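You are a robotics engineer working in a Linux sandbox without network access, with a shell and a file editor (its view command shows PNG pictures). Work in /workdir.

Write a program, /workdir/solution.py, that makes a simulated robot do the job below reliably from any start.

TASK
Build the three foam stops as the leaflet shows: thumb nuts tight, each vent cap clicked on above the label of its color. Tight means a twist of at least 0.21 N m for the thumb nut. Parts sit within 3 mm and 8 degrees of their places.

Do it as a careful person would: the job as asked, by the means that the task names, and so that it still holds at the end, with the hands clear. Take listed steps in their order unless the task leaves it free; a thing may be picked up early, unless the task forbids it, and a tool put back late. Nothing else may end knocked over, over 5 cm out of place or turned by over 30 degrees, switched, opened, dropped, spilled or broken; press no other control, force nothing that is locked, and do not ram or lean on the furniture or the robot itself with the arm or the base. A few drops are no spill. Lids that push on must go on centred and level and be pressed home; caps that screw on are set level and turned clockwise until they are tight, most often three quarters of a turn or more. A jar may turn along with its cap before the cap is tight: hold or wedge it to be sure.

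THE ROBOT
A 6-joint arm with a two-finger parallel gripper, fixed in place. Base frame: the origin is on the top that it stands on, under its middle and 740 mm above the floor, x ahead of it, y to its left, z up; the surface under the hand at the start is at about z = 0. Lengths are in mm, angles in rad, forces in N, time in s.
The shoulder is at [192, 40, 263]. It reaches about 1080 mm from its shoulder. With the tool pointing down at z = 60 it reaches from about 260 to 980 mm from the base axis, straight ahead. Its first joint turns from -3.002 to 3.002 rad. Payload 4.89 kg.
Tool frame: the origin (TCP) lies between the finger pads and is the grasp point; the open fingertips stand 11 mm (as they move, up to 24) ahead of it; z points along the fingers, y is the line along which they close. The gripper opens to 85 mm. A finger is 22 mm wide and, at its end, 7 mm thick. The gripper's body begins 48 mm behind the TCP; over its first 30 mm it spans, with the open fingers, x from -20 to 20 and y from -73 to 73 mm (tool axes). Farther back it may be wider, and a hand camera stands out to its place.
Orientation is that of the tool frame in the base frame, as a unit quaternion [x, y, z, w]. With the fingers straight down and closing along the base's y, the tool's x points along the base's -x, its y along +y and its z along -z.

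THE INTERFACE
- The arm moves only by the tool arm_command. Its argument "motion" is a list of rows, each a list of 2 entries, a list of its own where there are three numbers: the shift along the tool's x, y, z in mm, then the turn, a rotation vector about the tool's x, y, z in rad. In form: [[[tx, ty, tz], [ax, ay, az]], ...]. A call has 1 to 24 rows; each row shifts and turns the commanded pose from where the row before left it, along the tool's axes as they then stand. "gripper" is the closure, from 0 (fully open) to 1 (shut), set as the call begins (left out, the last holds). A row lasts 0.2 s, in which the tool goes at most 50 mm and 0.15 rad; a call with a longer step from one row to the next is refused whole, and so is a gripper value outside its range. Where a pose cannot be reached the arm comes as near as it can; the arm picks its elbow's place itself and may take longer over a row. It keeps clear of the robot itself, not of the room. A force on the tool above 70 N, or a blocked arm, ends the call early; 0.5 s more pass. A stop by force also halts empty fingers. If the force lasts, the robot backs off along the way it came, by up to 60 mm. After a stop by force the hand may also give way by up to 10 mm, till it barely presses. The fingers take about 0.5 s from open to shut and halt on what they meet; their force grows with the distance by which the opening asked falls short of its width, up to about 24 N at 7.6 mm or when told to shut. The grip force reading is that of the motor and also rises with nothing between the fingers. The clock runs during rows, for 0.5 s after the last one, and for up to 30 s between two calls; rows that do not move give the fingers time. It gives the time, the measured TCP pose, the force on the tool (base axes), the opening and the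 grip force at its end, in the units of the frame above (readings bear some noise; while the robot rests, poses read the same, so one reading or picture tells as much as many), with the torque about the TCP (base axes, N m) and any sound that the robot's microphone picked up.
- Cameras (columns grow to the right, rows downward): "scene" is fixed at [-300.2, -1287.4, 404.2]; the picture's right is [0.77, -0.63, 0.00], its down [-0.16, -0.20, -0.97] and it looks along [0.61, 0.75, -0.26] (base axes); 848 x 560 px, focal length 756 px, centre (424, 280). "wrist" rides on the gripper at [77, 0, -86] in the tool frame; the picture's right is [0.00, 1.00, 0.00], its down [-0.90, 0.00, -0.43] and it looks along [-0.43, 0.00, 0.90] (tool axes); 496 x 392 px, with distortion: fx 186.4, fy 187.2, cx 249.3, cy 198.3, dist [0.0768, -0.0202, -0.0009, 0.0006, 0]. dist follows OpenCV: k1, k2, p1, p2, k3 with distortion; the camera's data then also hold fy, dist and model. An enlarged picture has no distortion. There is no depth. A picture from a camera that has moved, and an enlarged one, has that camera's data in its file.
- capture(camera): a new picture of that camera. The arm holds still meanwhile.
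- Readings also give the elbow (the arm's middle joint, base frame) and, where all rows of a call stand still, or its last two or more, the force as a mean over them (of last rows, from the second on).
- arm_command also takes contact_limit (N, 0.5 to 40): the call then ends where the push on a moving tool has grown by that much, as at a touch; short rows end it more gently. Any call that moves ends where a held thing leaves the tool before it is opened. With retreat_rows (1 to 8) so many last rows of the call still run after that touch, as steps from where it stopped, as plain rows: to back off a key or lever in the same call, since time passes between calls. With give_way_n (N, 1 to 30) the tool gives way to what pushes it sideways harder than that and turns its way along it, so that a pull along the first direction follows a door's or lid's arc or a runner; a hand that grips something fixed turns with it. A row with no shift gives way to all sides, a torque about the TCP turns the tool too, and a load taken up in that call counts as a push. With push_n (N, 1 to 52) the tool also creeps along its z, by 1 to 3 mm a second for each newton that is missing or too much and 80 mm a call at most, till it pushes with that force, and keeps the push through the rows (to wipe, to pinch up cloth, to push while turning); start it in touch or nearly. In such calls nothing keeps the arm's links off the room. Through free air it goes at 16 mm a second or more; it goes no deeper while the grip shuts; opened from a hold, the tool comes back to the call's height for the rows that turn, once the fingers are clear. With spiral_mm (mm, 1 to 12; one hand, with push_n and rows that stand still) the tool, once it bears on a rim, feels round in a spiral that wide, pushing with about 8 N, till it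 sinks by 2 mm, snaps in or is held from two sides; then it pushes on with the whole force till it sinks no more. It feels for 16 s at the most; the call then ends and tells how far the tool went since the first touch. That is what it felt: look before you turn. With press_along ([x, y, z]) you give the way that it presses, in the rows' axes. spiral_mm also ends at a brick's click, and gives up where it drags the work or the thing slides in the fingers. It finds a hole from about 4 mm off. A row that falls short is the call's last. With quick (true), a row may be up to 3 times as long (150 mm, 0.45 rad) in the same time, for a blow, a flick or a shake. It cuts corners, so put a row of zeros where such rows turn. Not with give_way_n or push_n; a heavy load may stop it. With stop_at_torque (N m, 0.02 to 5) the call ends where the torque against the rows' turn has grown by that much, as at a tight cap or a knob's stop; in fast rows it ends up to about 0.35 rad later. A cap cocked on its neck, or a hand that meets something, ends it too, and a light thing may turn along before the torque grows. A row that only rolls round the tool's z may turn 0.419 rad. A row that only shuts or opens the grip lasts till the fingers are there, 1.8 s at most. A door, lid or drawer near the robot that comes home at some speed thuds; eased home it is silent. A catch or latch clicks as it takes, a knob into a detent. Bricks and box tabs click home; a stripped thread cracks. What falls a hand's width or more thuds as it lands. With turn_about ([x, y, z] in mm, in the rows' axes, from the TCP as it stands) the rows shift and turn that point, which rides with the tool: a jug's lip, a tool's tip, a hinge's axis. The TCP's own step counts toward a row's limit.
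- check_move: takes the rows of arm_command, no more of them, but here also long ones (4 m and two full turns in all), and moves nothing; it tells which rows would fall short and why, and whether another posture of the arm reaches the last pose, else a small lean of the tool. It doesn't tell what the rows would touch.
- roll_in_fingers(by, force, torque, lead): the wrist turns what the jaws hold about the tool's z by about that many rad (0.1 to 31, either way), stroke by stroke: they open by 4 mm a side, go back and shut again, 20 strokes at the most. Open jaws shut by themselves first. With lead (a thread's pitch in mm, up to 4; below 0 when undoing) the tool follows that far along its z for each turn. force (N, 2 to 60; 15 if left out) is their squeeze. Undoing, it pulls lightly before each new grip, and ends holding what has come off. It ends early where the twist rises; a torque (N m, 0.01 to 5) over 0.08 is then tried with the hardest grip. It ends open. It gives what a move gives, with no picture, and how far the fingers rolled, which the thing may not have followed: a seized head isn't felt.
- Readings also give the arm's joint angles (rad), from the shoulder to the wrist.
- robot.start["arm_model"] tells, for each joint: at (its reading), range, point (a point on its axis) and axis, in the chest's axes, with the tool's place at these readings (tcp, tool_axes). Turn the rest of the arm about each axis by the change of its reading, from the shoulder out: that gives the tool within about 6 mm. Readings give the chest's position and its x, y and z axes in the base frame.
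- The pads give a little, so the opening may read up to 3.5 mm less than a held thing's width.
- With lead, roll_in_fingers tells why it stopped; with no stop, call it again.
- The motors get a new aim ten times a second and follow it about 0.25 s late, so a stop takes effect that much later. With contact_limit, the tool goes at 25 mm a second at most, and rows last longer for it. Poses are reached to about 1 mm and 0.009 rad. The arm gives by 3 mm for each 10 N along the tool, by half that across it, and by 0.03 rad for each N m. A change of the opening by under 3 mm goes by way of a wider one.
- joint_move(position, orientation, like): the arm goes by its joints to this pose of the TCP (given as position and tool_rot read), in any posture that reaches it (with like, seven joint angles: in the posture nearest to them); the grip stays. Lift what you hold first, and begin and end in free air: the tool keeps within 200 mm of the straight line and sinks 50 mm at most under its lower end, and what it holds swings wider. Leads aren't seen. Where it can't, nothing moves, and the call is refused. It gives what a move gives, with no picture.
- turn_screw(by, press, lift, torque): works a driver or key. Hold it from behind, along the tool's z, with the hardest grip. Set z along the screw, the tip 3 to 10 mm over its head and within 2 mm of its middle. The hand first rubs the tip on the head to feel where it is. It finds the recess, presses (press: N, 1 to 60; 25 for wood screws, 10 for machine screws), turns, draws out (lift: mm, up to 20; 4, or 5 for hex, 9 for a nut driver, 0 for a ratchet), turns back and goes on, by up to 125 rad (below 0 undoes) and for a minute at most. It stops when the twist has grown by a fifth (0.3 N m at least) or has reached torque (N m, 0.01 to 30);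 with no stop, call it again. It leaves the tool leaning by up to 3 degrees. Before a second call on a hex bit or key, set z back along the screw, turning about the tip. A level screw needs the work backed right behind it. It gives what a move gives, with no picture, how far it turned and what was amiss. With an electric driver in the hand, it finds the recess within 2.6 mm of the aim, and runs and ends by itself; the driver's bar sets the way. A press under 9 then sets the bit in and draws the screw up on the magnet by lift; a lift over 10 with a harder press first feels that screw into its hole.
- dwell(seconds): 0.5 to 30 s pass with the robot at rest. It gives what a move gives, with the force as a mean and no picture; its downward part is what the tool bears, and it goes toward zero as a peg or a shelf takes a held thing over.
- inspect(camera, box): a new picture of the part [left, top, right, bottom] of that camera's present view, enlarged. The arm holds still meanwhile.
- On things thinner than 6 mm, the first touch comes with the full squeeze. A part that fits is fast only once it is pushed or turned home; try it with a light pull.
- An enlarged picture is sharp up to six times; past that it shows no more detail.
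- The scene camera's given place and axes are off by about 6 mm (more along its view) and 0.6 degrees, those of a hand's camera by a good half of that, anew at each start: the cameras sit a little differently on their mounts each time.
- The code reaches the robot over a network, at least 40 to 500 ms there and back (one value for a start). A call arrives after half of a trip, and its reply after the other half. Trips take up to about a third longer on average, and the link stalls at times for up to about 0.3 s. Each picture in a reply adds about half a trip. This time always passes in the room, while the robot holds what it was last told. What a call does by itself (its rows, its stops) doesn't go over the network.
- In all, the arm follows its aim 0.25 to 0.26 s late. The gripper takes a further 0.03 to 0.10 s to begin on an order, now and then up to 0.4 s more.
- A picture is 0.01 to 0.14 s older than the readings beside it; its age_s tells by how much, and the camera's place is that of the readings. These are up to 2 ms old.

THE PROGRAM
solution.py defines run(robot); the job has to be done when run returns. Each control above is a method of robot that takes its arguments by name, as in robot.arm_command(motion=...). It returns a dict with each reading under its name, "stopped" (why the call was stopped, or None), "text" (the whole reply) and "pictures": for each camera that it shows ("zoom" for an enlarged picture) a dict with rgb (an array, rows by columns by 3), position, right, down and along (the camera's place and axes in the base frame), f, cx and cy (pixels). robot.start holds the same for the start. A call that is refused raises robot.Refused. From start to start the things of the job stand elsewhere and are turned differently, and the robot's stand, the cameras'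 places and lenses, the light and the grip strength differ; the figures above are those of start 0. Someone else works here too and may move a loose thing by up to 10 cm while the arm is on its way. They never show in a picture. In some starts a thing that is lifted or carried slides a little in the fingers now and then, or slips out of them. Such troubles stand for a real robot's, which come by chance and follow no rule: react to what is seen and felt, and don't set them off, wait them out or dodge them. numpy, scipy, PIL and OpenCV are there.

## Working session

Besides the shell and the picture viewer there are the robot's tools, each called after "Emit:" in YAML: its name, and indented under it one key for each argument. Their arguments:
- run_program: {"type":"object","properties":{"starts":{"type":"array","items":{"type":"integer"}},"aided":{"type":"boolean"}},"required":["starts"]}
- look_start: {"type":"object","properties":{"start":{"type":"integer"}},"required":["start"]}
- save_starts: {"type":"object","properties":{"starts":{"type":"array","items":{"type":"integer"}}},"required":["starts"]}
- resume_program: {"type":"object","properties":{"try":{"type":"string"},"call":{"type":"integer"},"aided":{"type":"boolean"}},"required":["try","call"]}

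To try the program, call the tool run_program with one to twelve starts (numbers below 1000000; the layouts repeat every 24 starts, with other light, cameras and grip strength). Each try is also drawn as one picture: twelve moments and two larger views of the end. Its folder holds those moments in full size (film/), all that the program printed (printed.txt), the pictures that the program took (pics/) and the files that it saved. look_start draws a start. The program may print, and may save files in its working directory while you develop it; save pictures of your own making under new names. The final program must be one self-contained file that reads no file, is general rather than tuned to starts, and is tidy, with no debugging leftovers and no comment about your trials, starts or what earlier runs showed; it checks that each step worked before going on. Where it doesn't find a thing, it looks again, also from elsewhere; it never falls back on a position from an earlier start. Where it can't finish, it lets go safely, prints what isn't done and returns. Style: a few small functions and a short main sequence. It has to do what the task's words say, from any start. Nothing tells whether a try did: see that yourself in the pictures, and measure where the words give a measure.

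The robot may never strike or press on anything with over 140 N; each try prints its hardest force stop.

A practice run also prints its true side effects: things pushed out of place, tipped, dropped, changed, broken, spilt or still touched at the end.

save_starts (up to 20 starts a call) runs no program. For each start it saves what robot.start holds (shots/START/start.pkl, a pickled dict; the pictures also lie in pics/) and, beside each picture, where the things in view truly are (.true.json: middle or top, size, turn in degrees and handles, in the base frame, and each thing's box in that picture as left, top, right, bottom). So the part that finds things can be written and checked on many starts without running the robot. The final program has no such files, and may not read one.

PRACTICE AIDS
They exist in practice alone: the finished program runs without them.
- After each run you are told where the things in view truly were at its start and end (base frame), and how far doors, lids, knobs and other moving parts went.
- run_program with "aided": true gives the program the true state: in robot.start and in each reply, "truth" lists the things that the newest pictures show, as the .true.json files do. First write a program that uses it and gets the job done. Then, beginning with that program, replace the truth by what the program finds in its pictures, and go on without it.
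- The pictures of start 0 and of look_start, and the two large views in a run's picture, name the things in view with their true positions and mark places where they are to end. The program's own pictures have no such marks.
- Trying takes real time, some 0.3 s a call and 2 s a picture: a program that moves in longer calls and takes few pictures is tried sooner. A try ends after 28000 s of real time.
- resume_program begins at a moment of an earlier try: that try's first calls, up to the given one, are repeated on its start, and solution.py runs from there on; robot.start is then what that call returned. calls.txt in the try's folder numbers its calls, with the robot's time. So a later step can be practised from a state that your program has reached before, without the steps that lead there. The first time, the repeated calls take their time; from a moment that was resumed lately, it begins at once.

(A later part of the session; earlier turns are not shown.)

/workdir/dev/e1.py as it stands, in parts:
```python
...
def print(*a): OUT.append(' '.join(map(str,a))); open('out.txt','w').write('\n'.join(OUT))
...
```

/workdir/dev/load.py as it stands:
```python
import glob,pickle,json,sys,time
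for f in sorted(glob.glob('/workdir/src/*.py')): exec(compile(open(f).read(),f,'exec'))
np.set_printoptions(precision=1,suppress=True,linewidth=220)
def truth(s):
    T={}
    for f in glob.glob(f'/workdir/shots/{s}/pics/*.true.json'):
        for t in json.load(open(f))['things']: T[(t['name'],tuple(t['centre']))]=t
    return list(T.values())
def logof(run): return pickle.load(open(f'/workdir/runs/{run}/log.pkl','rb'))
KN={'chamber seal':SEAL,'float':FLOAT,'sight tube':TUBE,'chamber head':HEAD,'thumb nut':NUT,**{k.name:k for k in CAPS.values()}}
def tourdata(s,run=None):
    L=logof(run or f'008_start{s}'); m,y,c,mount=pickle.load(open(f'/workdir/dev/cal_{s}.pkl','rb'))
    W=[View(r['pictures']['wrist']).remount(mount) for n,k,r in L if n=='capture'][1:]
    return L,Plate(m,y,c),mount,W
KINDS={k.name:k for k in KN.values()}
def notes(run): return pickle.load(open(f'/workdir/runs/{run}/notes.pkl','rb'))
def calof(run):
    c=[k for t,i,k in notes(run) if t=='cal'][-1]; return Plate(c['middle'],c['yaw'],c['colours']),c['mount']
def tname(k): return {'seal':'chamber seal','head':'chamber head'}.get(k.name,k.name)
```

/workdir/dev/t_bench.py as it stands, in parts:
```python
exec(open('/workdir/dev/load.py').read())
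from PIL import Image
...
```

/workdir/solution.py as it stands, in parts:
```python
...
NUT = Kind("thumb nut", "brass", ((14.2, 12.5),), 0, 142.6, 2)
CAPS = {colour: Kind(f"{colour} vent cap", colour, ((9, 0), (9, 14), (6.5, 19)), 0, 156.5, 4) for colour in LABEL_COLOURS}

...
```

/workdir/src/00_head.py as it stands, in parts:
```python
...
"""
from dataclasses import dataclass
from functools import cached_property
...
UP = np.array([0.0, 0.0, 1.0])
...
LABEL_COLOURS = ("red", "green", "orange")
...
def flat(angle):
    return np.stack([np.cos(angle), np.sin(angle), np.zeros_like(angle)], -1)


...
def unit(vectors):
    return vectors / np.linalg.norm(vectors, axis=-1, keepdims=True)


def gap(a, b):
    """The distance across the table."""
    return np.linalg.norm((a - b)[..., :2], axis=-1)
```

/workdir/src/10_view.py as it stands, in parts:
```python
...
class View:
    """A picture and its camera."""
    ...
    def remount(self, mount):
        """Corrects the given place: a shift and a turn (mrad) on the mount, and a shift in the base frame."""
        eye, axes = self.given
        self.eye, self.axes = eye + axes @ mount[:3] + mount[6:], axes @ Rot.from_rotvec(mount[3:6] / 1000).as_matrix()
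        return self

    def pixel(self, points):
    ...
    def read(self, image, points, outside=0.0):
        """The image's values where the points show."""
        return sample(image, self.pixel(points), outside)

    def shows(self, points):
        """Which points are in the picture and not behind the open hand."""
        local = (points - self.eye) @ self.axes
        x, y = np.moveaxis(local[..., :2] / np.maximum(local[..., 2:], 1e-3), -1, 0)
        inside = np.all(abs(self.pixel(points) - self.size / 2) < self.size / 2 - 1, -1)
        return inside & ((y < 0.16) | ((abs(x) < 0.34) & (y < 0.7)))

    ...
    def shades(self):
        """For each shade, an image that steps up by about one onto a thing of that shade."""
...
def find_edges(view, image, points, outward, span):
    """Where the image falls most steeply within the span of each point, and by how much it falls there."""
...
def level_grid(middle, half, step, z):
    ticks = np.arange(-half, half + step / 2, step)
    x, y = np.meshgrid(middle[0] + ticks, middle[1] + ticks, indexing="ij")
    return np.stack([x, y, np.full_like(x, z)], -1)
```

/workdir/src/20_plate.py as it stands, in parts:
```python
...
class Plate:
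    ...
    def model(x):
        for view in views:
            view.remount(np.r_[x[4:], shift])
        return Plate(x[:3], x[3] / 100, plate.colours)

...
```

Emit:
run_program:
  starts: [0,2,3,4,5,8]
  aided: true

```text
start 0: the program ran to its end; ended at 374 s after 538 calls; force stops 0; side effects: none; picture: runs/010_start0/film.png
truly, at the start (base frame, mm): chamber seal middle [321.0, -804.0, 18.0], turned -92.0 degrees; float middle [352.0, -558.0, 18.0], turned -156.0 degrees; sight tube middle [71.0, -526.0, 40.0], turned 137.0 degrees; chamber head middle [37.0, -684.0, 11.0], turned -155.0 degrees; chamber seal middle [319.0, -874.0, 18.0], turned -92.0 degrees; float middle [340.0, -421.0, 18.0], turned -112.0 degrees; sight tube middle [152.0, -265.0, 40.0], turned -145.0 degrees; chamber head middle [181.0, -818.0, 11.0], turned 111.0 degrees; chamber seal middle [317.0, -944.0, 18.0], turned -92.0 degrees; float middle [253.0, -91.0, 18.0], turned 5.0 degrees; sight tube middle [458.0, -177.0, 40.0], turned -85.0 degrees; chamber head middle [276.0, -694.0, 11.0], turned -177.0 degrees; thumb nut middle [351.0, -713.0, 7.0], turned -94.0 degrees; orange vent cap middle [230.0, -293.0, 10.0], turned 151.0 degrees; thumb nut middle [125.0, -611.0, 7.0], turned -95.0 degrees; green vent cap middle [437.0, -476.0, 10.0], turned 66.0 degrees
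truly, at the end (base frame, mm): chamber seal middle [206.0, -402.0, 41.0], turned -159.0 degrees; float middle [352.0, -558.0, 18.0], turned -156.0 degrees; sight tube middle [71.0, -526.0, 40.0], turned 137.0 degrees; chamber head middle [206.0, -402.0, 126.0], turned -139.0 degrees; chamber seal middle [319.0, -874.0, 18.0], turned -92.0 degrees; float middle [340.0, -421.0, 18.0], turned -112.0 degrees; sight tube middle [205.0, -402.0, 83.0], turned -138.0 degrees; chamber head middle [181.0, -818.0, 11.0], turned 111.0 degrees; chamber seal middle [317.0, -944.0, 18.0], turned -92.0 degrees; float middle [253.0, -91.0, 18.0], turned 5.0 degrees; sight tube middle [458.0, -177.0, 40.0], turned -85.0 degrees; chamber head middle [276.0, -694.0, 11.0], turned -177.0 degrees; thumb nut middle [351.0, -713.0, 7.0], turned -94.0 degrees; orange vent cap middle [230.0, -293.0, 10.0], turned 151.0 degrees; thumb nut middle [125.0, -611.0, 7.0], turned -95.0 degrees; green vent cap middle [437.0, -476.0, 10.0], turned 66.0 degrees

start 2: the program ran to its end; ended at 359 s after 556 calls; force stops 2, the hardest at 99 N; side effects: none; picture: runs/010_start2/film.png
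truly, at the start (base frame, mm): chamber seal middle [857.0, -205.0, 18.0], turned -46.0 degrees; float middle [389.0, 184.0, 18.0], turned -179.0 degrees; sight tube middle [702.0, -105.0, 40.0], turned 39.0 degrees; chamber head middle [718.0, -200.0, 11.0], turned 79.0 degrees; chamber seal middle [906.0, -255.0, 18.0], turned -46.0 degrees; float middle [339.0, -259.0, 18.0], turned -34.0 degrees; sight tube middle [433.0, 123.0, 40.0], turned -41.0 degrees; chamber head middle [831.0, -503.0, 11.0], turned 2.0 degrees; chamber seal middle [954.0, -306.0, 18.0], turned -46.0 degrees; float middle [390.0, -18.0, 18.0], turned -111.0 degrees; sight tube middle [277.0, -218.0, 40.0], turned 44.0 degrees; chamber head middle [777.0, -332.0, 11.0], turned 78.0 degrees; thumb nut middle [572.0, -428.0, 7.0], turned 63.0 degrees; orange vent cap middle [442.0, -309.0, 10.0], turned -140.0 degrees; thumb nut middle [1035.0, -339.0, 7.0], turned 143.0 degrees; green vent cap middle [633.0, -69.0, 10.0], turned 150.0 degrees
truly, at the end (base frame, mm): chamber seal middle [500.0, -140.0, 41.0], turned 39.0 degrees; float middle [389.0, 184.0, 18.0], turned -179.0 degrees; sight tube middle [702.0, -105.0, 40.0], turned 39.0 degrees; chamber head middle [500.0, -139.0, 126.0], turned -70.0 degrees; chamber seal middle [906.0, -255.0, 18.0], turned -46.0 degrees; float middle [339.0, -259.0, 18.0], turned -34.0 degrees; sight tube middle [433.0, 123.0, 40.0], turned -41.0 degrees; chamber head middle [831.0, -503.0, 11.0], turned 2.0 degrees; chamber seal middle [954.0, -306.0, 18.0], turned -46.0 degrees; float middle [390.0, -18.0, 18.0], turned -111.0 degrees; sight tube middle [500.0, -139.0, 83.0], turned 57.0 degrees; chamber head middle [777.0, -332.0, 11.0],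 turned 78.0 degrees; thumb nut middle [500.0, -139.0, 149.0], turned 80.0 degrees; orange vent cap middle [442.0, -309.0, 10.0], turned -140.0 degrees; thumb nut middle [1035.0, -339.0, 7.0], turned 143.0 degrees; green vent cap middle [633.0, -69.0, 10.0], turned 150.0 degrees

start 3: the program ran to its end; ended at 1086 s after 507 calls; force stops 0; side effects: fs nut2 was dropped, not set down; fs tube0 was dropped, not set down; fs head0 was dropped, not set down; fs head2 was dropped, not set down; fs tube1 was dropped, not set down; fs nut1 was dropped, not set down; picture: runs/010_start3/film.png
truly, at the start (base frame, mm): chamber seal middle [749.0, -158.0, 18.0], turned -55.0 degrees; float middle [341.0, -136.0, 18.0], turned 37.0 degrees; sight tube middle [320.0, -238.0, 40.0], turned -70.0 degrees; chamber head middle [781.0, -375.0, 11.0], turned 52.0 degrees; chamber seal middle [790.0, -215.0, 18.0], turned -55.0 degrees; float middle [265.0, 169.0, 18.0], turned -158.0 degrees; sight tube middle [456.0, 300.0, 40.0], turned 48.0 degrees; chamber head middle [656.0, -122.0, 11.0], turned -86.0 degrees; chamber seal middle [830.0, -272.0, 18.0], turned -55.0 degrees; float middle [487.0, 123.0, 18.0], turned 16.0 degrees; sight tube middle [532.0, 4.0, 40.0], turned -146.0 degrees; chamber head middle [916.0, -211.0, 11.0], turned -34.0 degrees; thumb nut middle [590.0, -323.0, 7.0], turned -96.0 degrees; orange vent cap middle [423.0, 89.0, 10.0], turned -113.0 degrees; thumb nut middle [727.0, -52.0, 7.0], turned 46.0 degrees; green vent cap middle [514.0, -261.0, 10.0], turned -158.0 degrees
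truly, at the end (base frame, mm): chamber seal middle [620.0, -196.0, 15.0], turned 101.0 degrees; float middle [341.0, -136.0, 18.0], turned 37.0 degrees; sight tube middle [335.0, -230.0, 40.0], turned -70.0 degrees; chamber head middle [713.0, -298.0, 26.0], turned 47.0 degrees; chamber seal middle [717.0, -239.0, 3.0], turned -95.0 degrees; float middle [303.0, 116.0, 18.0], turned -165.0 degrees; sight tube middle [469.0, 234.0, 40.0], turned 51.0 degrees; chamber head middle [650.0, -89.0, 11.0], turned 35.0 degrees; chamber seal middle [796.0, -173.0, 24.0], turned -16.0 degrees; float middle [475.0, 90.0, 18.0], turned 14.0 degrees; sight tube middle [512.0, -10.0, 40.0], turned -142.0 degrees; chamber head middle [793.0, -211.0, 26.0], turned -47.0 degrees; thumb nut middle [506.0, -377.0, 7.0], turned -86.0 degrees; orange vent cap middle [417.0, 68.0, 10.0], turned -106.0 degrees; thumb nut middle [727.0, -117.0, 7.0], turned 7.0 degrees; green vent cap middle [508.0, -193.0, 14.0], turned -158.0 degrees

start 4: the program ran to its end; ended at 1115 s after 513 calls; force stops 0; side effects: fs tube0 on the floor; fs head0 was dropped, not set down; fs nut2 was dropped, not set down; fs tube0 was dropped, not set down; fs head1 was dropped, not set down; fs nut1 was dropped, not set down; picture: runs/010_start4/film.png
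truly, at the start (base frame, mm): chamber seal middle [886.0, -248.0, 18.0], turned -43.0 degrees; float middle [445.0, -398.0, 18.0], turned 138.0 degrees; sight tube middle [397.0, -345.0, 40.0], turned -56.0 degrees; chamber head middle [696.0, -184.0, 11.0], turned -89.0 degrees; chamber seal middle [937.0, -296.0, 18.0], turned -43.0 degrees; float middle [420.0, -39.0, 18.0], turned -67.0 degrees; sight tube middle [323.0, -172.0, 40.0], turned 173.0 degrees; chamber head middle [776.0, -363.0, 11.0], turned -45.0 degrees; chamber seal middle [988.0, -344.0, 18.0], turned -43.0 degrees; float middle [372.0, 62.0, 18.0], turned -60.0 degrees; sight tube middle [541.0, -108.0, 40.0], turned 145.0 degrees; chamber head middle [581.0, -574.0, 11.0], turned -113.0 degrees; thumb nut middle [521.0, -427.0, 7.0], turned 139.0 degrees; orange vent cap middle [385.0, -416.0, 10.0], turned 58.0 degrees; thumb nut middle [657.0, -118.0, 7.0], turned -110.0 degrees; green vent cap middle [615.0, -93.0, 10.0], turned 80.0 degrees
truly, at the end (base frame, mm): chamber seal middle [840.0, -255.0, 6.0], turned -45.0 degrees; float middle [481.0, -389.0, 18.0], turned 139.0 degrees; chamber head middle [643.0, -195.0, 11.0], turned -81.0 degrees; chamber seal middle [881.0, -343.0, 6.0], turned 87.0 degrees; float middle [467.0, -116.0, 18.0], turned -89.0 degrees; sight tube middle [436.0, -289.0, 23.0], turned -167.0 degrees; chamber head middle [817.0, -327.0, 11.0], turned -57.0 degrees; chamber seal middle [865.0, -308.0, 3.0], turned 124.0 degrees; float middle [453.0, -71.0, 18.0], turned -34.0 degrees; sight tube middle [533.0, -124.0, 40.0], turned 140.0 degrees; chamber head middle [574.0, -447.0, 11.0], turned -114.0 degrees; thumb nut middle [603.0, -429.0, 14.0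], turned 101.0 degrees; orange vent cap middle [555.0, -386.0, 9.0], turned 116.0 degrees; thumb nut middle [576.0, -175.0, 7.0], turned 91.0 degrees; green vent cap middle [551.0, -166.0, 9.0], turned 109.0 degrees; thumb nut middle [803.0, -429.0, 7.0], turned 0.0 degrees

start 5: the program ran to its end; ended at 1052 s after 484 calls; force stops 0; side effects: fs nut1 was dropped, not set down; fs tube0 was dropped, not set down; fs head1 was dropped, not set down; fs nut0 was dropped, not set down; fs tube1 was dropped, not set down; fs head0 was dropped, not set down; picture: runs/010_start5/film.png
truly, at the start (base frame, mm): chamber seal middle [866.0, -275.0, 18.0], turned -49.0 degrees; float middle [326.0, -310.0, 18.0], turned 96.0 degrees; sight tube middle [261.0, -159.0, 40.0], turned -67.0 degrees; chamber head middle [427.0, -292.0, 11.0], turned 113.0 degrees; chamber seal middle [912.0, -328.0, 18.0], turned -49.0 degrees; float middle [394.0, 138.0, 18.0], turned -26.0 degrees; sight tube middle [596.0, -168.0, 40.0], turned -80.0 degrees; chamber head middle [537.0, -525.0, 11.0], turned 63.0 degrees; chamber seal middle [957.0, -381.0, 18.0], turned -49.0 degrees; float middle [359.0, -96.0, 18.0], turned -123.0 degrees; sight tube middle [488.0, -71.0, 40.0], turned -126.0 degrees; chamber head middle [730.0, -286.0, 11.0], turned -162.0 degrees; thumb nut middle [687.0, -145.0, 7.0], turned 104.0 degrees; orange vent cap middle [433.0, -97.0, 10.0], turned -33.0 degrees; thumb nut middle [536.0, -426.0, 7.0], turned -7.0 degrees; green vent cap middle [648.0, -204.0, 10.0], turned 133.0 degrees
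truly, at the end (base frame, mm): chamber seal middle [770.0, -223.0, 3.0], turned 70.0 degrees; float middle [392.0, -385.0, 13.0], turned -152.0 degrees; sight tube middle [340.0, 53.0, 23.0], turned -16.0 degrees; chamber head middle [455.0, -299.0, 11.0], turned 121.0 degrees; chamber seal middle [857.0, -310.0, 11.0], turned -28.0 degrees; float middle [408.0, 106.0, 18.0], turned -36.0 degrees; sight tube middle [699.0, -103.0, 23.0], turned 113.0 degrees; chamber head middle [545.0, -537.0, 11.0], turned 50.0 degrees; chamber seal middle [1004.0, -306.0, 3.0], turned -47.0 degrees; float middle [300.0, -235.0, 13.0], turned -39.0 degrees; sight tube middle [532.0, -113.0, 40.0], turned -126.0 degrees; chamber head middle [711.0, -285.0, 11.0], turned -172.0 degrees; thumb nut middle [665.0, -152.0, 7.0], turned 114.0 degrees; orange vent cap middle [442.0, -115.0, 10.0], turned -26.0 degrees; thumb nut middle [427.0, -430.0, 7.0], turned -80.0 degrees; green vent cap middle [648.0, -204.0, 10.0], turned 133.0 degrees

start 8: the program ran to its end; ended at 1157 s after 500 calls; force stops 0; side effects: fs head2 on the floor; fs nut0 was dropped, not set down; fs nut1 was dropped, not set down; fs head2 was dropped, not set down; fs tube2 was dropped, not set down; fs nut2 was dropped, not set down; picture: runs/010_start8/film.png
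truly, at the start (base frame, mm): chamber seal middle [891.0, -313.0, 18.0], turned -76.0 degrees; float middle [567.0, -108.0, 18.0], turned -142.0 degrees; sight tube middle [478.0, 98.0, 40.0], turned -13.0 degrees; chamber head middle [754.0, -532.0, 11.0], turned -27.0 degrees; chamber seal middle [908.0, -381.0, 18.0], turned -76.0 degrees; float middle [729.0, -284.0, 18.0], turned 5.0 degrees; sight tube middle [458.0, -40.0, 40.0], turned 83.0 degrees; chamber head middle [997.0, -250.0, 11.0], turned 98.0 degrees; chamber seal middle [925.0, -449.0, 18.0], turned -76.0 degrees; float middle [311.0, -164.0, 18.0], turned -2.0 degrees; sight tube middle [230.0, -190.0, 40.0], turned 24.0 degrees; chamber head middle [716.0, -443.0, 11.0], turned -61.0 degrees; thumb nut middle [370.0, -317.0, 7.0], turned -134.0 degrees; orange vent cap middle [549.0, 158.0, 10.0], turned -169.0 degrees; thumb nut middle [560.0, -556.0, 7.0], turned 41.0 degrees; green vent cap middle [484.0, -106.0, 10.0], turned -169.0 degrees
truly, at the end (base frame, mm): chamber seal middle [850.0, -316.0, 7.0], turned -79.0 degrees; float middle [596.0, -19.0, 13.0], turned -104.0 degrees; sight tube middle [490.0, 53.0, 40.0], turned -17.0 degrees; chamber head middle [717.0, -486.0, 11.0], turned -40.0 degrees; chamber seal middle [867.0, -375.0, 7.0], turned 174.0 degrees; float middle [723.0, -176.0, 13.0], turned -13.0 degrees; sight tube middle [507.0, -4.0, 40.0], turned 83.0 degrees; chamber head middle [793.0, -220.0, 11.0], turned 101.0 degrees; chamber seal middle [853.0, -452.0, 3.0], turned -75.0 degrees; float middle [350.0, -174.0, 18.0], turned 8.0 degrees; sight tube middle [334.0, -232.0, 40.0], turned 18.0 degrees; chamber head middle [-225.0, -947.0, -729.0], turned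 -133.0 degrees; thumb nut middle [511.0, -279.0, 11.0], turned -143.0 degrees; orange vent cap middle [544.0, 121.0, 10.0], turned -167.0 degrees; thumb nut middle [509.0, -624.0, 7.0], turned 59.0 degrees; green vent cap middle [555.0, 5.0, 9.0], turned 65.0 degrees
```

```bash
cd /workdir; for s in 3 4 5 8; do grep -h -e DROP -e CRASH -e Error -e survey runs/010_start$s/out.txt | sed "s/'//g; s/\[[0-9]* [0-9]*s\] //; s/DROP //; s/from \[[^]]*\]//; s/{centre: //; s/\.0//g" | awk '{printf "%s | ", $0}' | cut -c1-1500; echo; done
```

```text
survey 8 views 18 of 18 | sight tube  [512, -10, 40], yaw: -142, tilt: 0} 835 | float  [475, 89, 18], yaw: 14, tilt: 0} 139.34 | chamber head  [650, -89, 11], yaw: 35, tilt: 180} 88.62 | thumb nut  [727, -117, 7], yaw: 7, tilt: 180} 155.13 | orange vent cap  [423, 70, 10], yaw: -107, tilt: 0} 62.70 | chamber seal  [620, -196, 15], yaw: 101, tilt: 149} 125.40 | sight tube  [341, -229, 40], yaw: -72, tilt: 0} 68.92 | float  [303, 116, 18], yaw: -165, tilt: 0} 77.65 | chamber head  [713, -298, 26], yaw: 47, tilt: 90} 399 | thumb nut  [506, -377, 7], yaw: -86, tilt: 0} 237.62 | green vent cap  [508, -193, 14], yaw: -158, tilt: 0} 148.94 | chamber seal  [717, -239, 3], yaw: -95, tilt: 180} 52.95 | sight tube  [469, 234, 40], yaw: 51, tilt: 0} 134.47 | chamber head  [793, -212, 26], yaw: -47, tilt: 0} 119.20 | thumb nut  None None | red vent cap  None None | chamber seal  [796, -173, 24], yaw: -16, tilt: 113} 130.63 | 

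survey 8 views 18 of 18 | sight tube  [533, -124, 40], yaw: 141, tilt: 0} 68.18 | float  [453, -71, 18], yaw: -34, tilt: 0} 92.16 | chamber head  [642, -190, 11], yaw: -88, tilt: 0} 1380 | thumb nut  [576, -175, 7], yaw: 91, tilt: 180} 22.59 | orange vent cap  [458, -349, 9], yaw: 160, tilt: 90} 149.87 | chamber seal  [865, -308, 3], yaw: 124, tilt: 180} 89.27 | sight tube  [407, -263, 23], yaw: 23, tilt: 90} 1303 | float  [467, -116, 18], yaw: -89, tilt: 0} 134.77 | chamber head  [575, -441, 11], yaw: -107, tilt: 0} 145.46 | thumb nut  [603, -429, 14], yaw: 101, tilt: 90} 126.44 | green vent cap  [551, -166, 9], yaw: 109, tilt: 90} 124.73 | chamber seal  [840, -256, 6], yaw: -45, tilt: 8} 85.52 | sight tube  [84, -494, -717], yaw: 26, tilt: 90} 5146 | float  [481, -389, 18], yaw: 139, tilt: 0} 86.60 | chamber head  [817, -327, 11], yaw: -57, tilt: 0} 199.52 | thumb nut  [803, -429, 7], yaw: 0, tilt: 0} 1493 | red vent cap  None None | chamber seal  [881, -343, 6], yaw: 87, tilt: 7} 121.64 | 

survey 8 views 17 of 18 | float  [300, -235, 13], yaw: -39, tilt: 90} 2254 | chamber head  [535, -505, 11], yaw: 64, tilt: 0} 89.46 | thumb nut  [666, -151, 7], yaw: 115, tilt: 0} 79.11 | orange vent cap  [442, -115, 10], yaw: -26, tilt: 0} 72.29 | chamber seal  [770, -223, 3], yaw: 70, tilt: 180} 108.82 | sight tube  [699, -103, 23], yaw: 113, tilt: 90} 2577 | float  [408, 106, 18], yaw: -36, tilt: 0} 141.17 | chamber head  [711, -285, 11], yaw: -172, tilt: 0} 68.97 | thumb nut  [427, -430, 7], yaw: -80, tilt: 0} 266.35 | chamber seal  [857, -310, 11], yaw: -28, tilt: 20} 108.40 | sight tube  [340, 53, 23], yaw: -16, tilt: 90} 255.30 | float  [392, -385, 13], yaw: -152, tilt: 90} 131.50 | chamber head  [455, -299, 11], yaw: 121, tilt: 0} 106.74 | thumb nut  None None | red vent cap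  None None | chamber seal  [1004, -306, 3], yaw: -47, tilt: 0} 176.83 | 

survey 8 views 18 of 18 | float  [350, -174, 18], yaw: 8, tilt: 0} 113.27 | chamber head  [-225, -947, -729], yaw: -133, tilt: 180} 1031.75 | thumb nut  [676, -156, 7], yaw: -38, tilt: 0} 105.30 | orange vent cap  [544, 121, 10], yaw: -167, tilt: 0} 1415 | chamber seal  [867, -375, 7], yaw: 174, tilt: 169} 141.84 | sight tube  [490, 53, 40], yaw: -17, tilt: 0} 176.80 | float  [723, -176, 13], yaw: -13, tilt: 90} 159.63 | chamber head  [717, -486, 11], yaw: -40, tilt: 0} 117.39 | thumb nut  [509, -624, 7], yaw: 59, tilt: 0} 244.46 | green vent cap  [578, -30, 9], yaw: 82, tilt: 90} 174.81 | chamber seal  [853, -452, 3], yaw: -75, tilt: 180} 40.72 | sight tube  [507, -4, 40], yaw: 83, tilt: 0} 279.72 | float  [596, -19, 13], yaw: -104, tilt: 90} 208.96 | chamber head  [793, -220, 11], yaw: 101, tilt: 0} 130.52 | thumb nut  [511, -279, 11], yaw: -143, tilt: 0} 94.12 | red vent cap  None None | chamber seal  [850, -316, 7], yaw: -79, tilt: 10} 708 | 
```

```bash
cd /workdir && sed -n '/== thumb nut/,$p' runs/010_start0/out.txt | grep -v 'joints allow[^|]*$' | sed 's/joints allow[^|]*|//; s/  */ /g' | cut -c1-170 | awk 'NR<14 || NR>36' | head -60
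```

```text
[80 138s] == thumb nut 0 [269.4 77.9 0.2] cost 12.36 [-135. 17.] [90. 17.]
[83 149s] fit [ 2.3 -2.3 0. ] 0.50 -
[83 149s] SETBACK pick the thumb nut is not where it was
[87 162s] ! arm_command out of reach, approached as far as the arm can: row 1 (row 1: the arm would meet the robot's body; short by 25.0 mm and 0.07 rad) [0.3 0.2 0.5]
[101 190s] survey 6 views 14 of 15
[101 190s] == thumb nut 0 [268.7 -44.5 0.2] cost 15.75 [112. 23.] [90. 23.]
[103 207s] fit [ 2.6 -0. 0. ] 0.27 -
[103 207s] SETBACK pick the thumb nut is not where it was
[106 215s] ! arm_command out of reach, approached as far as the arm can: row 6 (row 6: the arm would meet the robot's body; short by 18.0 mm and 0.035 rad) [ 0.5 -0.5 -0.
[107 216s] ! arm_command out of reach, approached as far as the arm can: row 2 (row 2: the arm would meet the robot's body; short by 34.0 mm and 0.035 rad) [-0.4 0.2 0.3]
[120 248s] ! arm_command out of reach, approached as far as the arm can: row 23 (row 23: the arm would meet the robot's body; short by 19.0 mm and 0.035 rad) [ 0. 0.7 -0.
[120 248s] survey 5 views 14 of 15
[120 248s] == thumb nut 0 [269.4 138.7 0.2] cost 4.51 [-67. 23.] [90. 23.]
```

```bash
cd /workdir && sed -n '/== thumb nut/,$p' runs/010_start2/out.txt | grep -v '! arm_command joints allow[^|]*$' | sed 's/joints allow[^|]*|//; s/  */ /g' | cut -c1-190 | head -36; python - <<'EOF'
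import pickle
M=pickle.load(open('/workdir/runs/010_start0/moves.pkl','rb'))
for m in M[:8]: print(m[4]['text'][:330])
print(M[0][4].keys())
EOF
```

```text
[104 218s] == thumb nut 0 [ 572.3 -425.9 0.9] cost 0.02 [128. 0.] [142. 0.]
[106 222s] fit [-0.1 -1.1 0. ] 1.00 true-est [-0.2 -1. -0.2] tilt 0
[109 226s] held [-0.4 -0. 0.6] opening 28.90
[115 234s] lower short -0.20 off [-0.3 -0.3] [-0.2 0.1 -0.6]
[116 235s] ! arm_command stopped in row 1: the force on the tool changed by as much as was asked; the commanded pose now lies on the row's line, as far along as the tool got [-0.2 0.1 1. ]
[116 235s] lower short 2.40 off [-0.5 0.1] [-0.2 0.1 1. ]
[119 237s] put true-est [-0.2 -0.1 -0.8] tilt 0
[121 240s] ! arm_command stopped in row 1: the force on the tool changed by as much as was asked; the commanded pose now lies on the row's line, as far along as the tool got [-0.2 0.3 4.4]
[122 242s] roll -2.66 j -2.61 tq 0.11 F [-1.5 1.6 7.9] tcp [ 500.2 -138.9 159.6] open 38.50
[122 242s] off [-0. -0. 40.5] [ 0. 0.3 -0. ]
[123 244s] ! arm_command stopped in row 1: the force on the tool passed its limit at 99 N (the readings are from after the stop); the commanded pose is now the measured one [-0.4 -1. 0.3]
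[124 245s] ! arm_command stopped in row 1: the force on the tool passed its limit at 74 N (the readings are from after the stop); the commanded pose is now the measured one [-2.2 0.8 9.2]
[127 252s] gripped 88.30 -0.00 [-6.7 0.6 46. ]
[128 253s] ! arm_command stopped in row 2: the torque grew by the amount asked; the commanded pose is now the measured one [-0.3 0.7 7.2]
[128 253s] roll 5.20 j -2.60 tq -0.01 F [-0.3 0.7 7.2] tcp [ 501.3 -140.1 131. ] open 87.30
[129 255s] rest 0.03
[131 261s] [{'name': 'thumb nut', 'centre': [500.0, -139.0, 149.0], 'size': [29.0, 29.0, 13.0], 'yaw': 80.0, 'tilt': 0, 'foot_top_z': [143.0, 156.0]}, {'name': 'thumb nut', 'centre': [1035.0
[132 263s] roll 2.61 j 0.02 tq -0.06 F [ 0.1 -1.4 6.7] tcp [ 501.4 -140.5 130.9] open 87.60
[138 273s] ! arm_command stopped in row 2: the torque grew by the amount asked; the commanded pose is now the measured one [ 0.2 0.6 10.7]
[138 273s] roll 1.00 j 0.03 tq -0.06 F [ 0.2 0.6 10.7] tcp [ 502.4 -140.2 130.8] open 88.10
[140 279s] [{'name': 'thumb nut', 'centre': [500.0, -139.0, 149.0], 'size': [29.0, 29.0, 13.0], 'yaw': 80.0, 'tilt': 0, 'foot_top_z': [143.0, 156.0]}, {'name': 'thumb nut', 'centre': [1035.0
[141 280s] roll -0.03 j 0.00 tq 0.04 F [1.8 0.2 7.7] tcp [ 502. -140.2 130.5] open 88.30
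[147 290s] roll 0.03 j 0.01 tq -0.55 F [ 1.2 0.6 64.2] tcp [ 502.3 -140.1 129.5] open 88.30
[148 291s] roll 0.03 j 0.04 tq -0.39 F [ 0.3 0.5 66.9] tcp [ 502.2 -140.1 129.5] open 88.30
[149 292s] roll 0.03 j 0.08 tq -0.36 F [ 0.1 -0.1 64.1] tcp [ 501.8 -140.2 129.4] open 88.30
[150 292s] roll 0.03 j 0.11 tq -0.38 F [-1.4 0.1 64.1] tcp [ 502. -140.5 129.4] open 88.30
[151 293s] roll 0.03 j 0.14 tq -0.34 F [ 1.5 -0.2 64.2] tcp [ 501.8 -140.5 129.4] open 88.30
[152 294s] roll 0.03 j 0.16 tq -0.39 F [ 0.5 1. 64. ] tcp [ 501.6 -140.5 129.4] open 88.30
[153 295s] roll 0.03 j 0.20 tq -0.40 F [-1.7 0.4 65. ] tcp [ 501.7 -140.5 129.4] open 88.30
[154 296s] roll 0.03 j 0.22 tq -0.49 F [-1. -0.3 64.7] tcp [ 501.7 -140.7 129.4] open 88.30
[155 296s] roll 0.03 j 0.25 tq -0.55 F [-2. 0.4 64.4] tcp [ 501.6 -140.7 129.4] open 88.30
[156 297s] roll 0.03 j 0.28 tq -0.45 F [-2. -0.3 66.1] tcp [ 501.6 -140.7 129.4] open 88.30
[157 298s] roll 0.20 j 0.49 tq -0.42 F [-1.5 -3.7 64.7] tcp [ 501.5 -141. 129.4] open 88.30
[158 299s] roll 0.20 j 0.68 tq -0.46 F [-2.9 -3.4 64.6] tcp [ 501.1 -141.3 129.4] open 88.30
[159 300s] roll 0.20 j 0.88 tq -0.40 F [-3.3 -3.7 64.5] tcp [ 500.7 -141.5 129.3] open 88.30
[160 300s] roll 0.20 j 1.08 tq -0.41 F [-5.8 -3.8 65.5] tcp [ 500.2 -141.5 129.3] open 88.30
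every row is in reach
every row is in reach
would fall short: row 1 (row 1: the arm would meet the robot's body; short by 78.0 mm and 0.367 rad; no clear posture reaches the last pose from here; it does with the tool turned by [-0.209, -0.052, 0.14] rad about the base axes)
every row is in reach
would fall short: row 1 (row 1: the arm would meet the robot's body; short by 60.0 mm and 0.279 rad; no clear posture reaches the last pose from here; it does with the tool turned by [0.157, 0.087, 0.192] rad about the base axes)
every row is in reach
every row is in reach
every row is in reach
dict_keys(['stopped', 'text', 'every row is in reach', 'truth', 'pictures'])
```

```bash
cd /workdir && cat > dev/fallen.py <<'EOF'
def fallen_sets():
    out=[]
    for s in (3,4,5,8):
        run=f'010_start{s}'; L=logof(run); plate,mount=calof(run); cur=None
        for t,i,k in notes(run):
            if t=='fallen':
                if cur is None or cur['name']!=k['name'] or not np.allclose(cur['centre'],k['centre']):
                    cur=dict(name=k['name'],centre=k['centre'],views=[],start=s,plate=plate,true=None); out.append(cur)
                r=L[i][2]; cur['views'].append(View(r['pictures']['zoom']).remount(mount))
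                for tt in r['truth']:
                    if tt['name']==k['name'] and np.linalg.norm(np.array(tt['centre'])-k['centre'])<25: cur['true']=tt
    return out
EOF
cat > dev/t2.py <<'EOF'
exec(open('/workdir/dev/load.py').read()); exec(open('/workdir/dev/fallen.py').read())
F=fallen_sets(); pickle.dump([{**f,'views':None,'plate':None} for f in F],open('/tmp/F.pkl','wb'))
def tile(f,j):
    v=f['views'][min(j,len(f['views'])-1)]; c=v.pixel(np.array(f['true']['centre'],float)); k=KN[f['name']]
    h=(max(k.radius,k.height/2)*1.45)*v.focal[0]/np.linalg.norm(v.eye-f['centre'])
    M=np.array([[90/h,0,90-c[0]*90/h],[0,90/h,90-c[1]*90/h]]); im=cv2.warpAffine(v.rgb,M,(180,180),flags=cv2.INTER_CUBIC)
    cv2.putText(im,f"{F.index(f) if 0 else f['i']} t{f['true']['tilt']}",(3,14),0,0.5,(255,255,255),1); return im
for i,f in enumerate(F): f['i']=i
sel=[f for f in F if f['true'] and f['name'] in ('chamber head','thumb nut') and (f['true']['tilt']>5)]+[f for f in F if f['true'] and f['name'] in ('chamber head','thumb nut') and f['true']['tilt']<5][:4]+[f for f in F if f['true'] and 'cap' in f['name'] and f['true']['tilt']>5]+[f for f in F if f['true'] and 'cap' in f['name'] and f['true']['tilt']<5][:2]
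T=[np.hstack([tile(f,j) for j in range(4)]) for f in sel]
if len(T)%2: T.append(T[0]*0)
cv2.imwrite('/tmp/m.png',np.vstack([np.hstack(T[i:i+2]) for i in range(0,len(T),2)])[...,::-1])
print(len(F),[len(f['views']) for f in F])
EOF
python dev/t2.py
```

```text
60 [4, 4, 4, 4, 4, 4, 4, 4, 4, 4, 4, 4, 4, 4, 4, 4, 4, 4, 4, 4, 4, 4, 4, 4, 4, 4, 4, 4, 4, 4, 4, 4, 4, 4, 4, 4, 4, 4, 4, 4, 4, 4, 4, 4, 4, 4, 4, 4, 4, 4, 4, 4, 4, 4, 4, 4, 4, 4, 4, 4]
```

View /tmp/m.png

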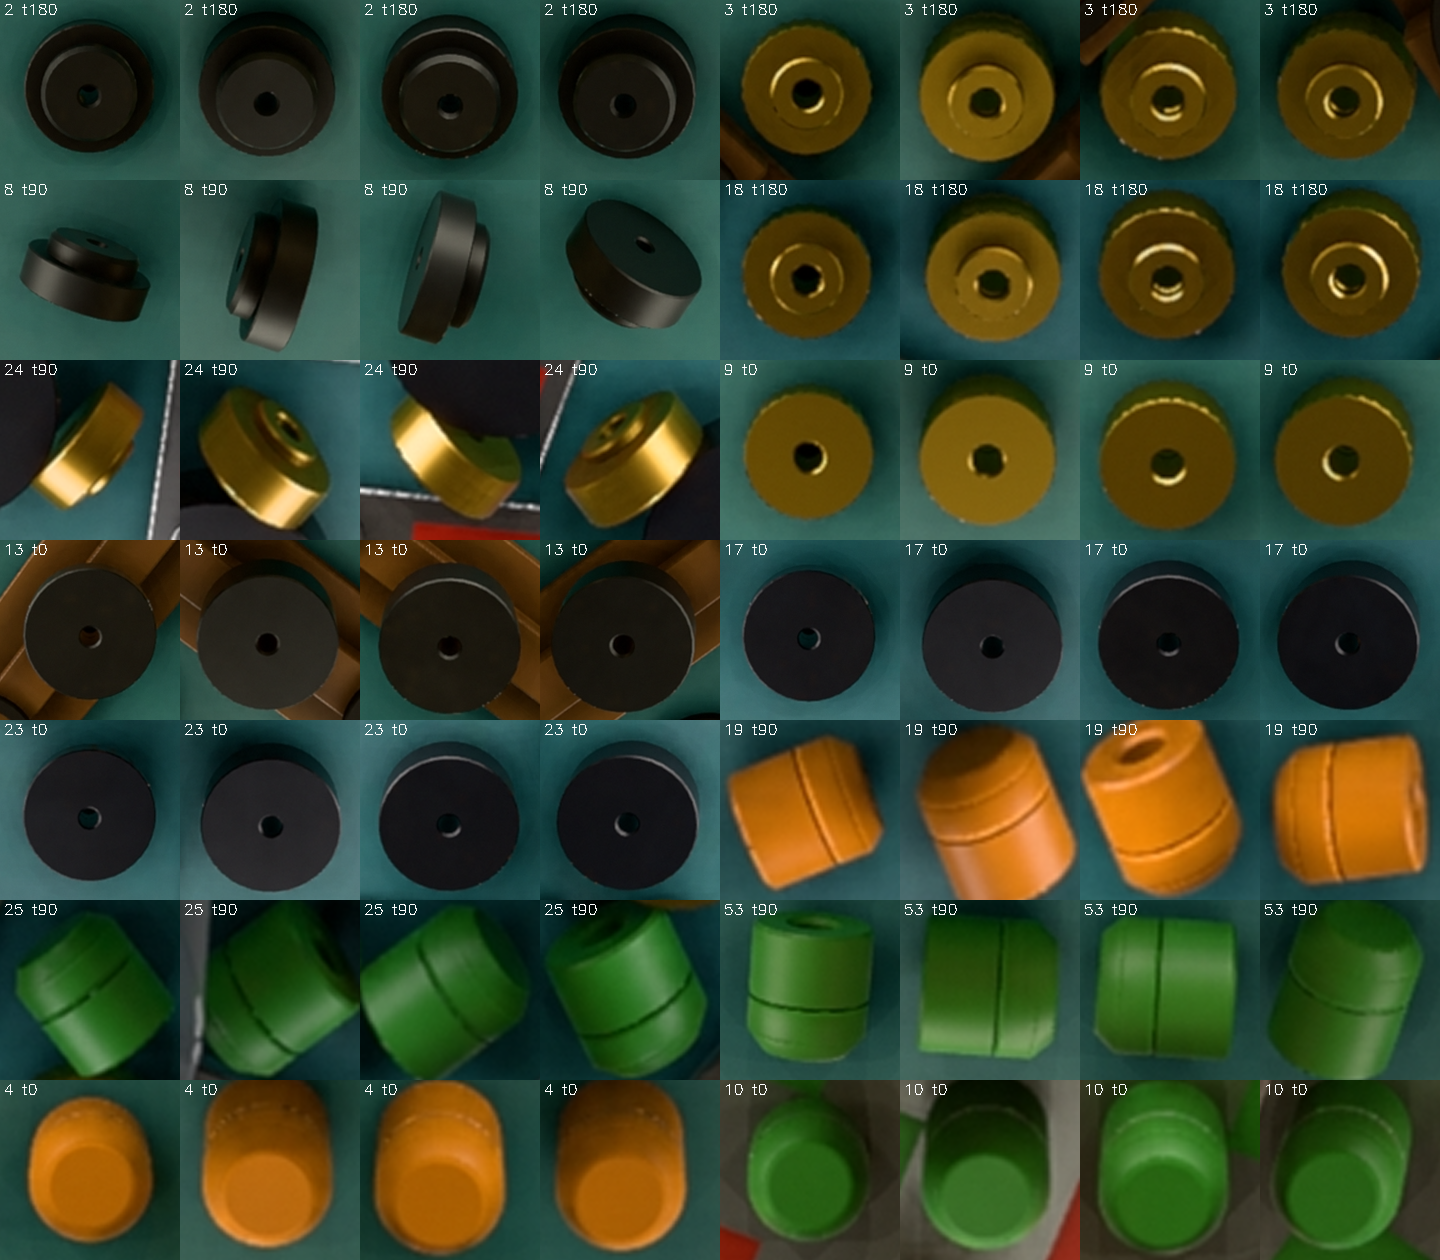

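```bash
cd /workdir && sed -i 's/^sel=.*/sel=[f for f in F if f["true"] and f["name"] in ("sight tube","float") and f["true"]["tilt"]>5][:6]+[f for f in F if f["true"] and f["name"]=="chamber seal"][:10]/; s/for j in range(4)/for j in range(2)/; s/^if len(T)%2.*//; s/T\[i:i+2\]) for i in range(0,len(T),2)/T[i:i+4]) for i in range(0,len(T),4)/' dev/t2.py && python dev/t2.py >/dev/null
```

```text
(no output)
```

View /tmp/m.png

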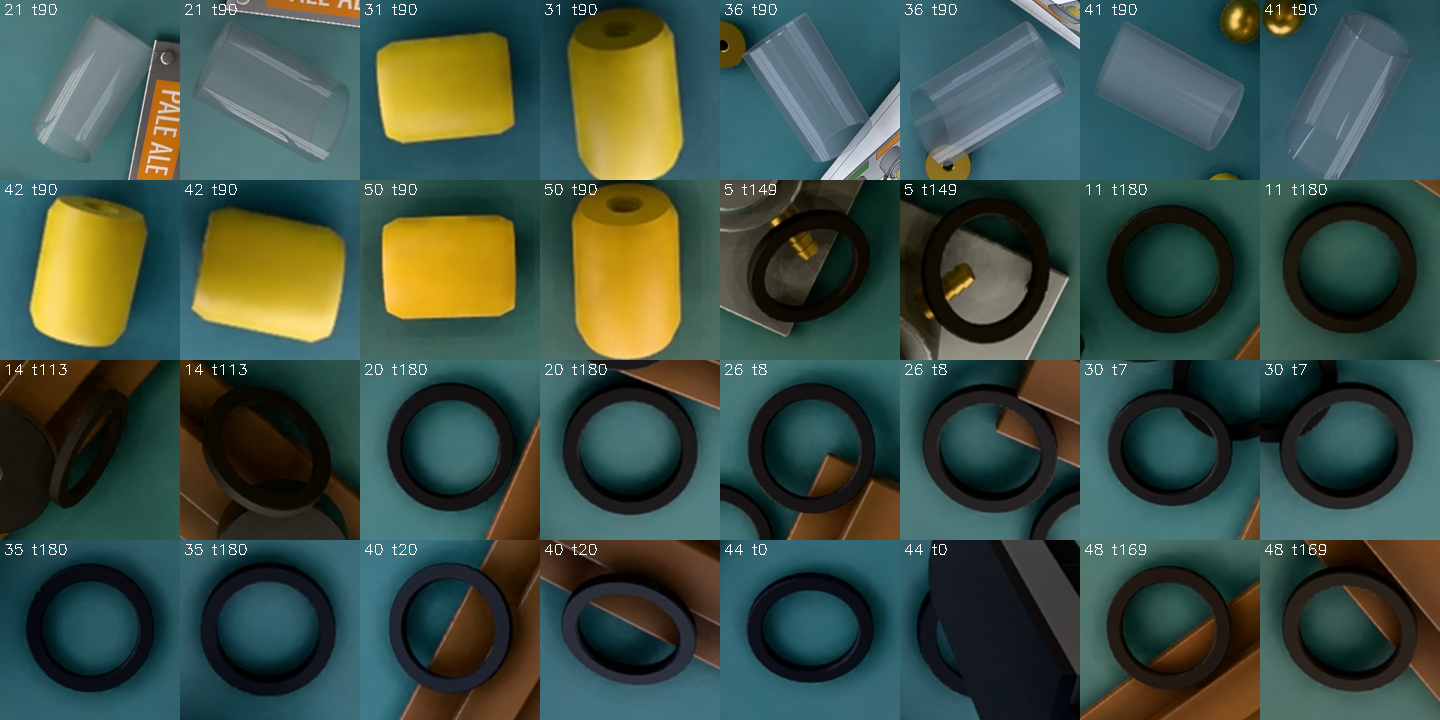

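```bash
cd /workdir && mkdir -p old && cp -r src old/src_v1 && cat > src/30_parts.py <<'EOF'


# ---------------------------------------------------------------- the parts

@dataclass(frozen=True)
class Kind:
    name: str
    shade: str              # what sets it off in a picture
    profile: tuple          # its corners (radius, height), from the foot up
    seat: float             # its foot over the table, once it is put on
    tips: float             # the fingertips over its foot, as it is held
    lean: float = 0.0       # the best lean of the hand
    rest: float = 0.0       # its foot over the table, as it lies ready

    @property
    def radius(self):
        return max(radius for radius, _ in self.profile)

    @property
    def height(self):
        return self.profile[-1][1]

    @property
    def reversible(self):
        return self.profile[0][0] == self.profile[-1][0]


SEAL = Kind("seal", "dark", ((24.8, 0), (25.3, 2.5), (24.8, 5)), 38, -5, 0.5, 15)
FLOAT = Kind("float", "yellow", ((11.5, 0), (14, 2.5), (14, 33.5), (11.5, 36)), 50, 14, 0.5)
TUBE = Kind("sight tube", "glass", ((23, 0), (23, 80)), 43, 60)
HEAD = Kind("head", "dark", ((18, 0), (25.3, 8), (25.3, 22)), 115, 9.5)
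NUT = Kind("thumb nut", "brass", ((7.5, 0), (14.2, 3.5), (14.2, 12.5)), 142.6, 2)
CAPS = {colour: Kind(f"{colour} vent cap", colour, ((9, 0), (9, 14), (6.5, 19)), 156.5, 4) for colour in LABEL_COLOURS}


@dataclass(eq=False)
class Part:
    kind: Kind
    middle: np.ndarray      # or an array of places to try
    axis: np.ndarray        # from its foot to its top
    known: bool = False     # whether its posture is sure

    @classmethod
    def standing(cls, kind, foot):
        return cls(kind, foot + kind.height / 2 * UP, UP, True)

    @property
    def foot(self):
        return self.middle - self.kind.height / 2 * self.axis

    def rims(self):
        """Points round its edges."""
        across = np.linalg.svd([self.axis])[2][1:]
        ring = flat(np.arange(16) * np.pi / 8)[:, :2] @ across
        return np.vstack([self.foot + height * self.axis + radius * ring for radius, height in self.kind.profile])

    def outline(self, eye):
        """Points on its silhouette, and the outward directions there."""
        kind, eye = self.kind, (eye - self.middle)[..., None, :]
        aside = unit(np.cross(self.axis, eye) + 1e-9)
        toward = np.cross(aside, self.axis)
        radii, heights = (np.array(kind.profile) - [0, kind.height / 2]).T
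        corners = np.r_[radii, -radii] + 1j * np.r_[heights, heights]
        turns, hand = np.linspace(-1.44, 1.44, 12).repeat(2)[:, None], (-1) ** np.arange(24)
        out = np.cos(turns) * toward + np.sin(turns) * aside
        seen_from = (out * eye).sum(-1) + 1j * (eye @ self.axis)
        touch = corners[(np.angle(1 - corners / seen_from[..., None]) * hand[:, None]).argmin(-1)]
        normal = (seen_from - touch) / abs(seen_from - touch) * 1j * hand
        rim, rim_out = (c.real[..., None] * out + c.imag[..., None] * self.axis for c in (touch, normal))
        levels = np.linspace(*heights[radii == kind.radius][[0, -1]], int(kind.height / 12) + 3)[1:-1].repeat(2)[:, None]
        near = np.minimum(kind.radius / (toward * eye).sum(-1, keepdims=True), 1)
        side = near * toward + np.sqrt(1 - near ** 2) * hand[:len(levels), None] * aside
        points = np.concatenate([rim, kind.radius * side + levels * self.axis], -2)
        return self.middle[..., None, :] + points, np.concatenate([rim_out, side], -2)


def postures(kind, count):
    """The ways in which such a part can rest on the table at the origin."""
    lying = [Part(kind, kind.radius * UP, flat(turn)) for turn in np.arange(count) * np.pi / count * (2 - kind.reversible)]
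    level = [Part(kind, kind.height / 2 * UP, way * UP) for way in (1, -1)[:2 - kind.reversible]]
    return level + ([Part(kind, (z + 2.5) * UP, UP) for z in (7, kind.rest)] if kind == SEAL else lying)


def likeness(view, part):
    """How well the part shows at each of its places, from 0 to 1; NaN where the view can't tell."""
    points, outward = part.outline(view.eye)
    pixel = np.linalg.norm(part.middle - view.eye, axis=-1) / view.focal[0]
    step = outward * np.maximum(1.1 * pixel, 1.5)[..., None, None]
    image = view.shades[part.kind.shade]
    score = np.clip(view.read(image, points - step) - view.read(image, points + step), 0, 1).mean(-1)
    if part.kind in (SEAL, HEAD):
        core = np.clip(view.read(view.shades["grey"], (points + part.middle[..., None, :]) / 2), 0, 1).mean(-1)
        score *= abs(core - (part.kind == SEAL))
    return np.where(view.shows(points).all(-1) & (pixel < 4.2), score, np.nan)


def spot_parts(views, model, ground):
    """The parts like this model that show over these places, with their scores."""
    def rate(middles):
        best = -np.sort([-likeness(view, replace(model, middle=middles)) for view in views], 0)[:4]
        return np.nansum(best, 0) / (np.isfinite(best).sum(0) * 0.9 + 0.1 * len(best))

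    middles = ground + model.middle
    probe = middles + (model.kind == SEAL) * 22 * flat(0.0)
    middles = middles[sum(view.read(view.shades[model.kind.shade], probe) > 0.5 for view in views) > len(views) // 6]
    scores, found = rate(middles), []
    while len(found) < 8 and scores.max(initial=0) > 0.3:
        near = level_grid(middles[scores.argmax()], 3, 1, middles[scores.argmax(), 2]).reshape(-1, 3)
        fine = rate(near)
        found.append((fine.max(), replace(model, middle=near[fine > fine.max() - 0.02].mean(0))))
        scores[gap(middles, found[-1][1].middle) < 1.8 * model.kind.radius] = 0
    return found


def fit_part(views, part, free):
    """Shifts and tilts the part, in the free ones of six ways, till its silhouettes fit; also tells how well they do."""
    for span in (8, 6, 4, 2.5):
        ways, offsets, count = [], [], 0
        for view in views:
            points, outward = part.outline(view.eye)
            found, clear = find_edges(view, view.shades[part.kind.shade], points, outward, span)
            ways.append(np.hstack([outward, np.cross(points - part.middle, outward) / 25])[clear > 0.3] * free)
            offsets.append(((found - points) * outward).sum(1)[clear > 0.3])
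            count += len(points)
        ways, offsets = np.vstack(ways), np.concatenate(offsets)
        fit = least_squares(lambda x: np.r_[ways @ x - offsets, x / 20], np.zeros(6), loss="cauchy", f_scale=span / 5)
        part = replace(part, middle=part.middle + fit.x[:3], axis=Rot.from_rotvec(fit.x[3:] / 25).apply(part.axis))
    return part, np.exp(-fit.fun[:-6] ** 2).sum() / count
EOF
sed -i 's/^from dataclasses import dataclass/from dataclasses import dataclass, replace/' src/00_head.py
cat > dev/t_fit.py <<'EOF'
exec(open('/workdir/dev/load.py').read())
import collections
R=collections.defaultdict(list)
for run in ['009_start%d'%s for s in (0,1,2,6,7,9)]+['010_start%d'%s for s in (0,2,3,4,5,8)]:
    L=logof(run); plate,mount=calof(run)
    for t,i,k in notes(run):
        if t!='fit': continue
        kind=KINDS[k['kind']]; r=L[i][2]; v=View(r['pictures']['zoom']).remount(mount)
        p,q=fit_part([v],Part.standing(kind,k['foot']),np.array([1,1,0,0,0,0]))
        c=[np.array(x['centre']) for x in r['truth'] if x['name']==tname(kind) and gap(np.array(x['centre']),k['foot'])<12]
        if not c: R[kind.name+' FALSE'].append((0,0,q)); continue
        d=p.middle-c[0]; w=unit((v.eye-p.middle)*[1,1,0])
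        R[kind.name.split()[-1]].append((d@w,np.cross(w,d)[2],q))
np.set_printoptions(precision=2)
for n,a in R.items():
    a=np.array(a); print(n,len(a),'mean',a.mean(0)[:2],'sd',a.std(0)[:2],'max',abs(a).max(0)[:2],'q',np.sort(a[:,2])[:4],a[:,2].max().round(2))
EOF
python dev/t_fit.py
```

```text
seal 33 mean [0.1  0.23] sd [0.5  0.42] max [1.17 0.94] q [0.42 0.88 0.93 0.93] 0.99
float 31 mean [0.43 0.19] sd [0.62 0.47] max [1.77 1.06] q [0.93 0.93 0.93 0.94] 0.99
tube 29 mean [0.38 0.18] sd [0.34 0.33] max [1.01 0.74] q [0.83 0.91 0.91 0.92] 1.0
head 34 mean [ 0.52 -0.07] sd [0.67 0.48] max [1.69 1.1 ] q [0.57 0.67 0.7  0.7 ] 0.85
head FALSE 1 mean [0. 0.] sd [0. 0.] max [0. 0.] q [0.72] 0.72
thumb nut FALSE 16 mean [0. 0.] sd [0. 0.] max [0. 0.] q [0.21 0.27 0.3  0.31] 0.97
nut 21 mean [0.17 0.15] sd [0.78 0.46] max [2.09 1.04] q [0.57 0.62 0.63 0.64] 0.96
cap 19 mean [-0.17  0.27] sd [0.55 0.44] max [1.69 1.06] q [0.67 0.71 0.74 0.77] 0.98
red vent cap FALSE 10 mean [0. 0.] sd [0. 0.] max [0. 0.] q [0.97 0.98 0.98 0.98] 0.99
sight tube FALSE 1 mean [0. 0.] sd [0. 0.] max [0. 0.] q [0.12] 0.12
```

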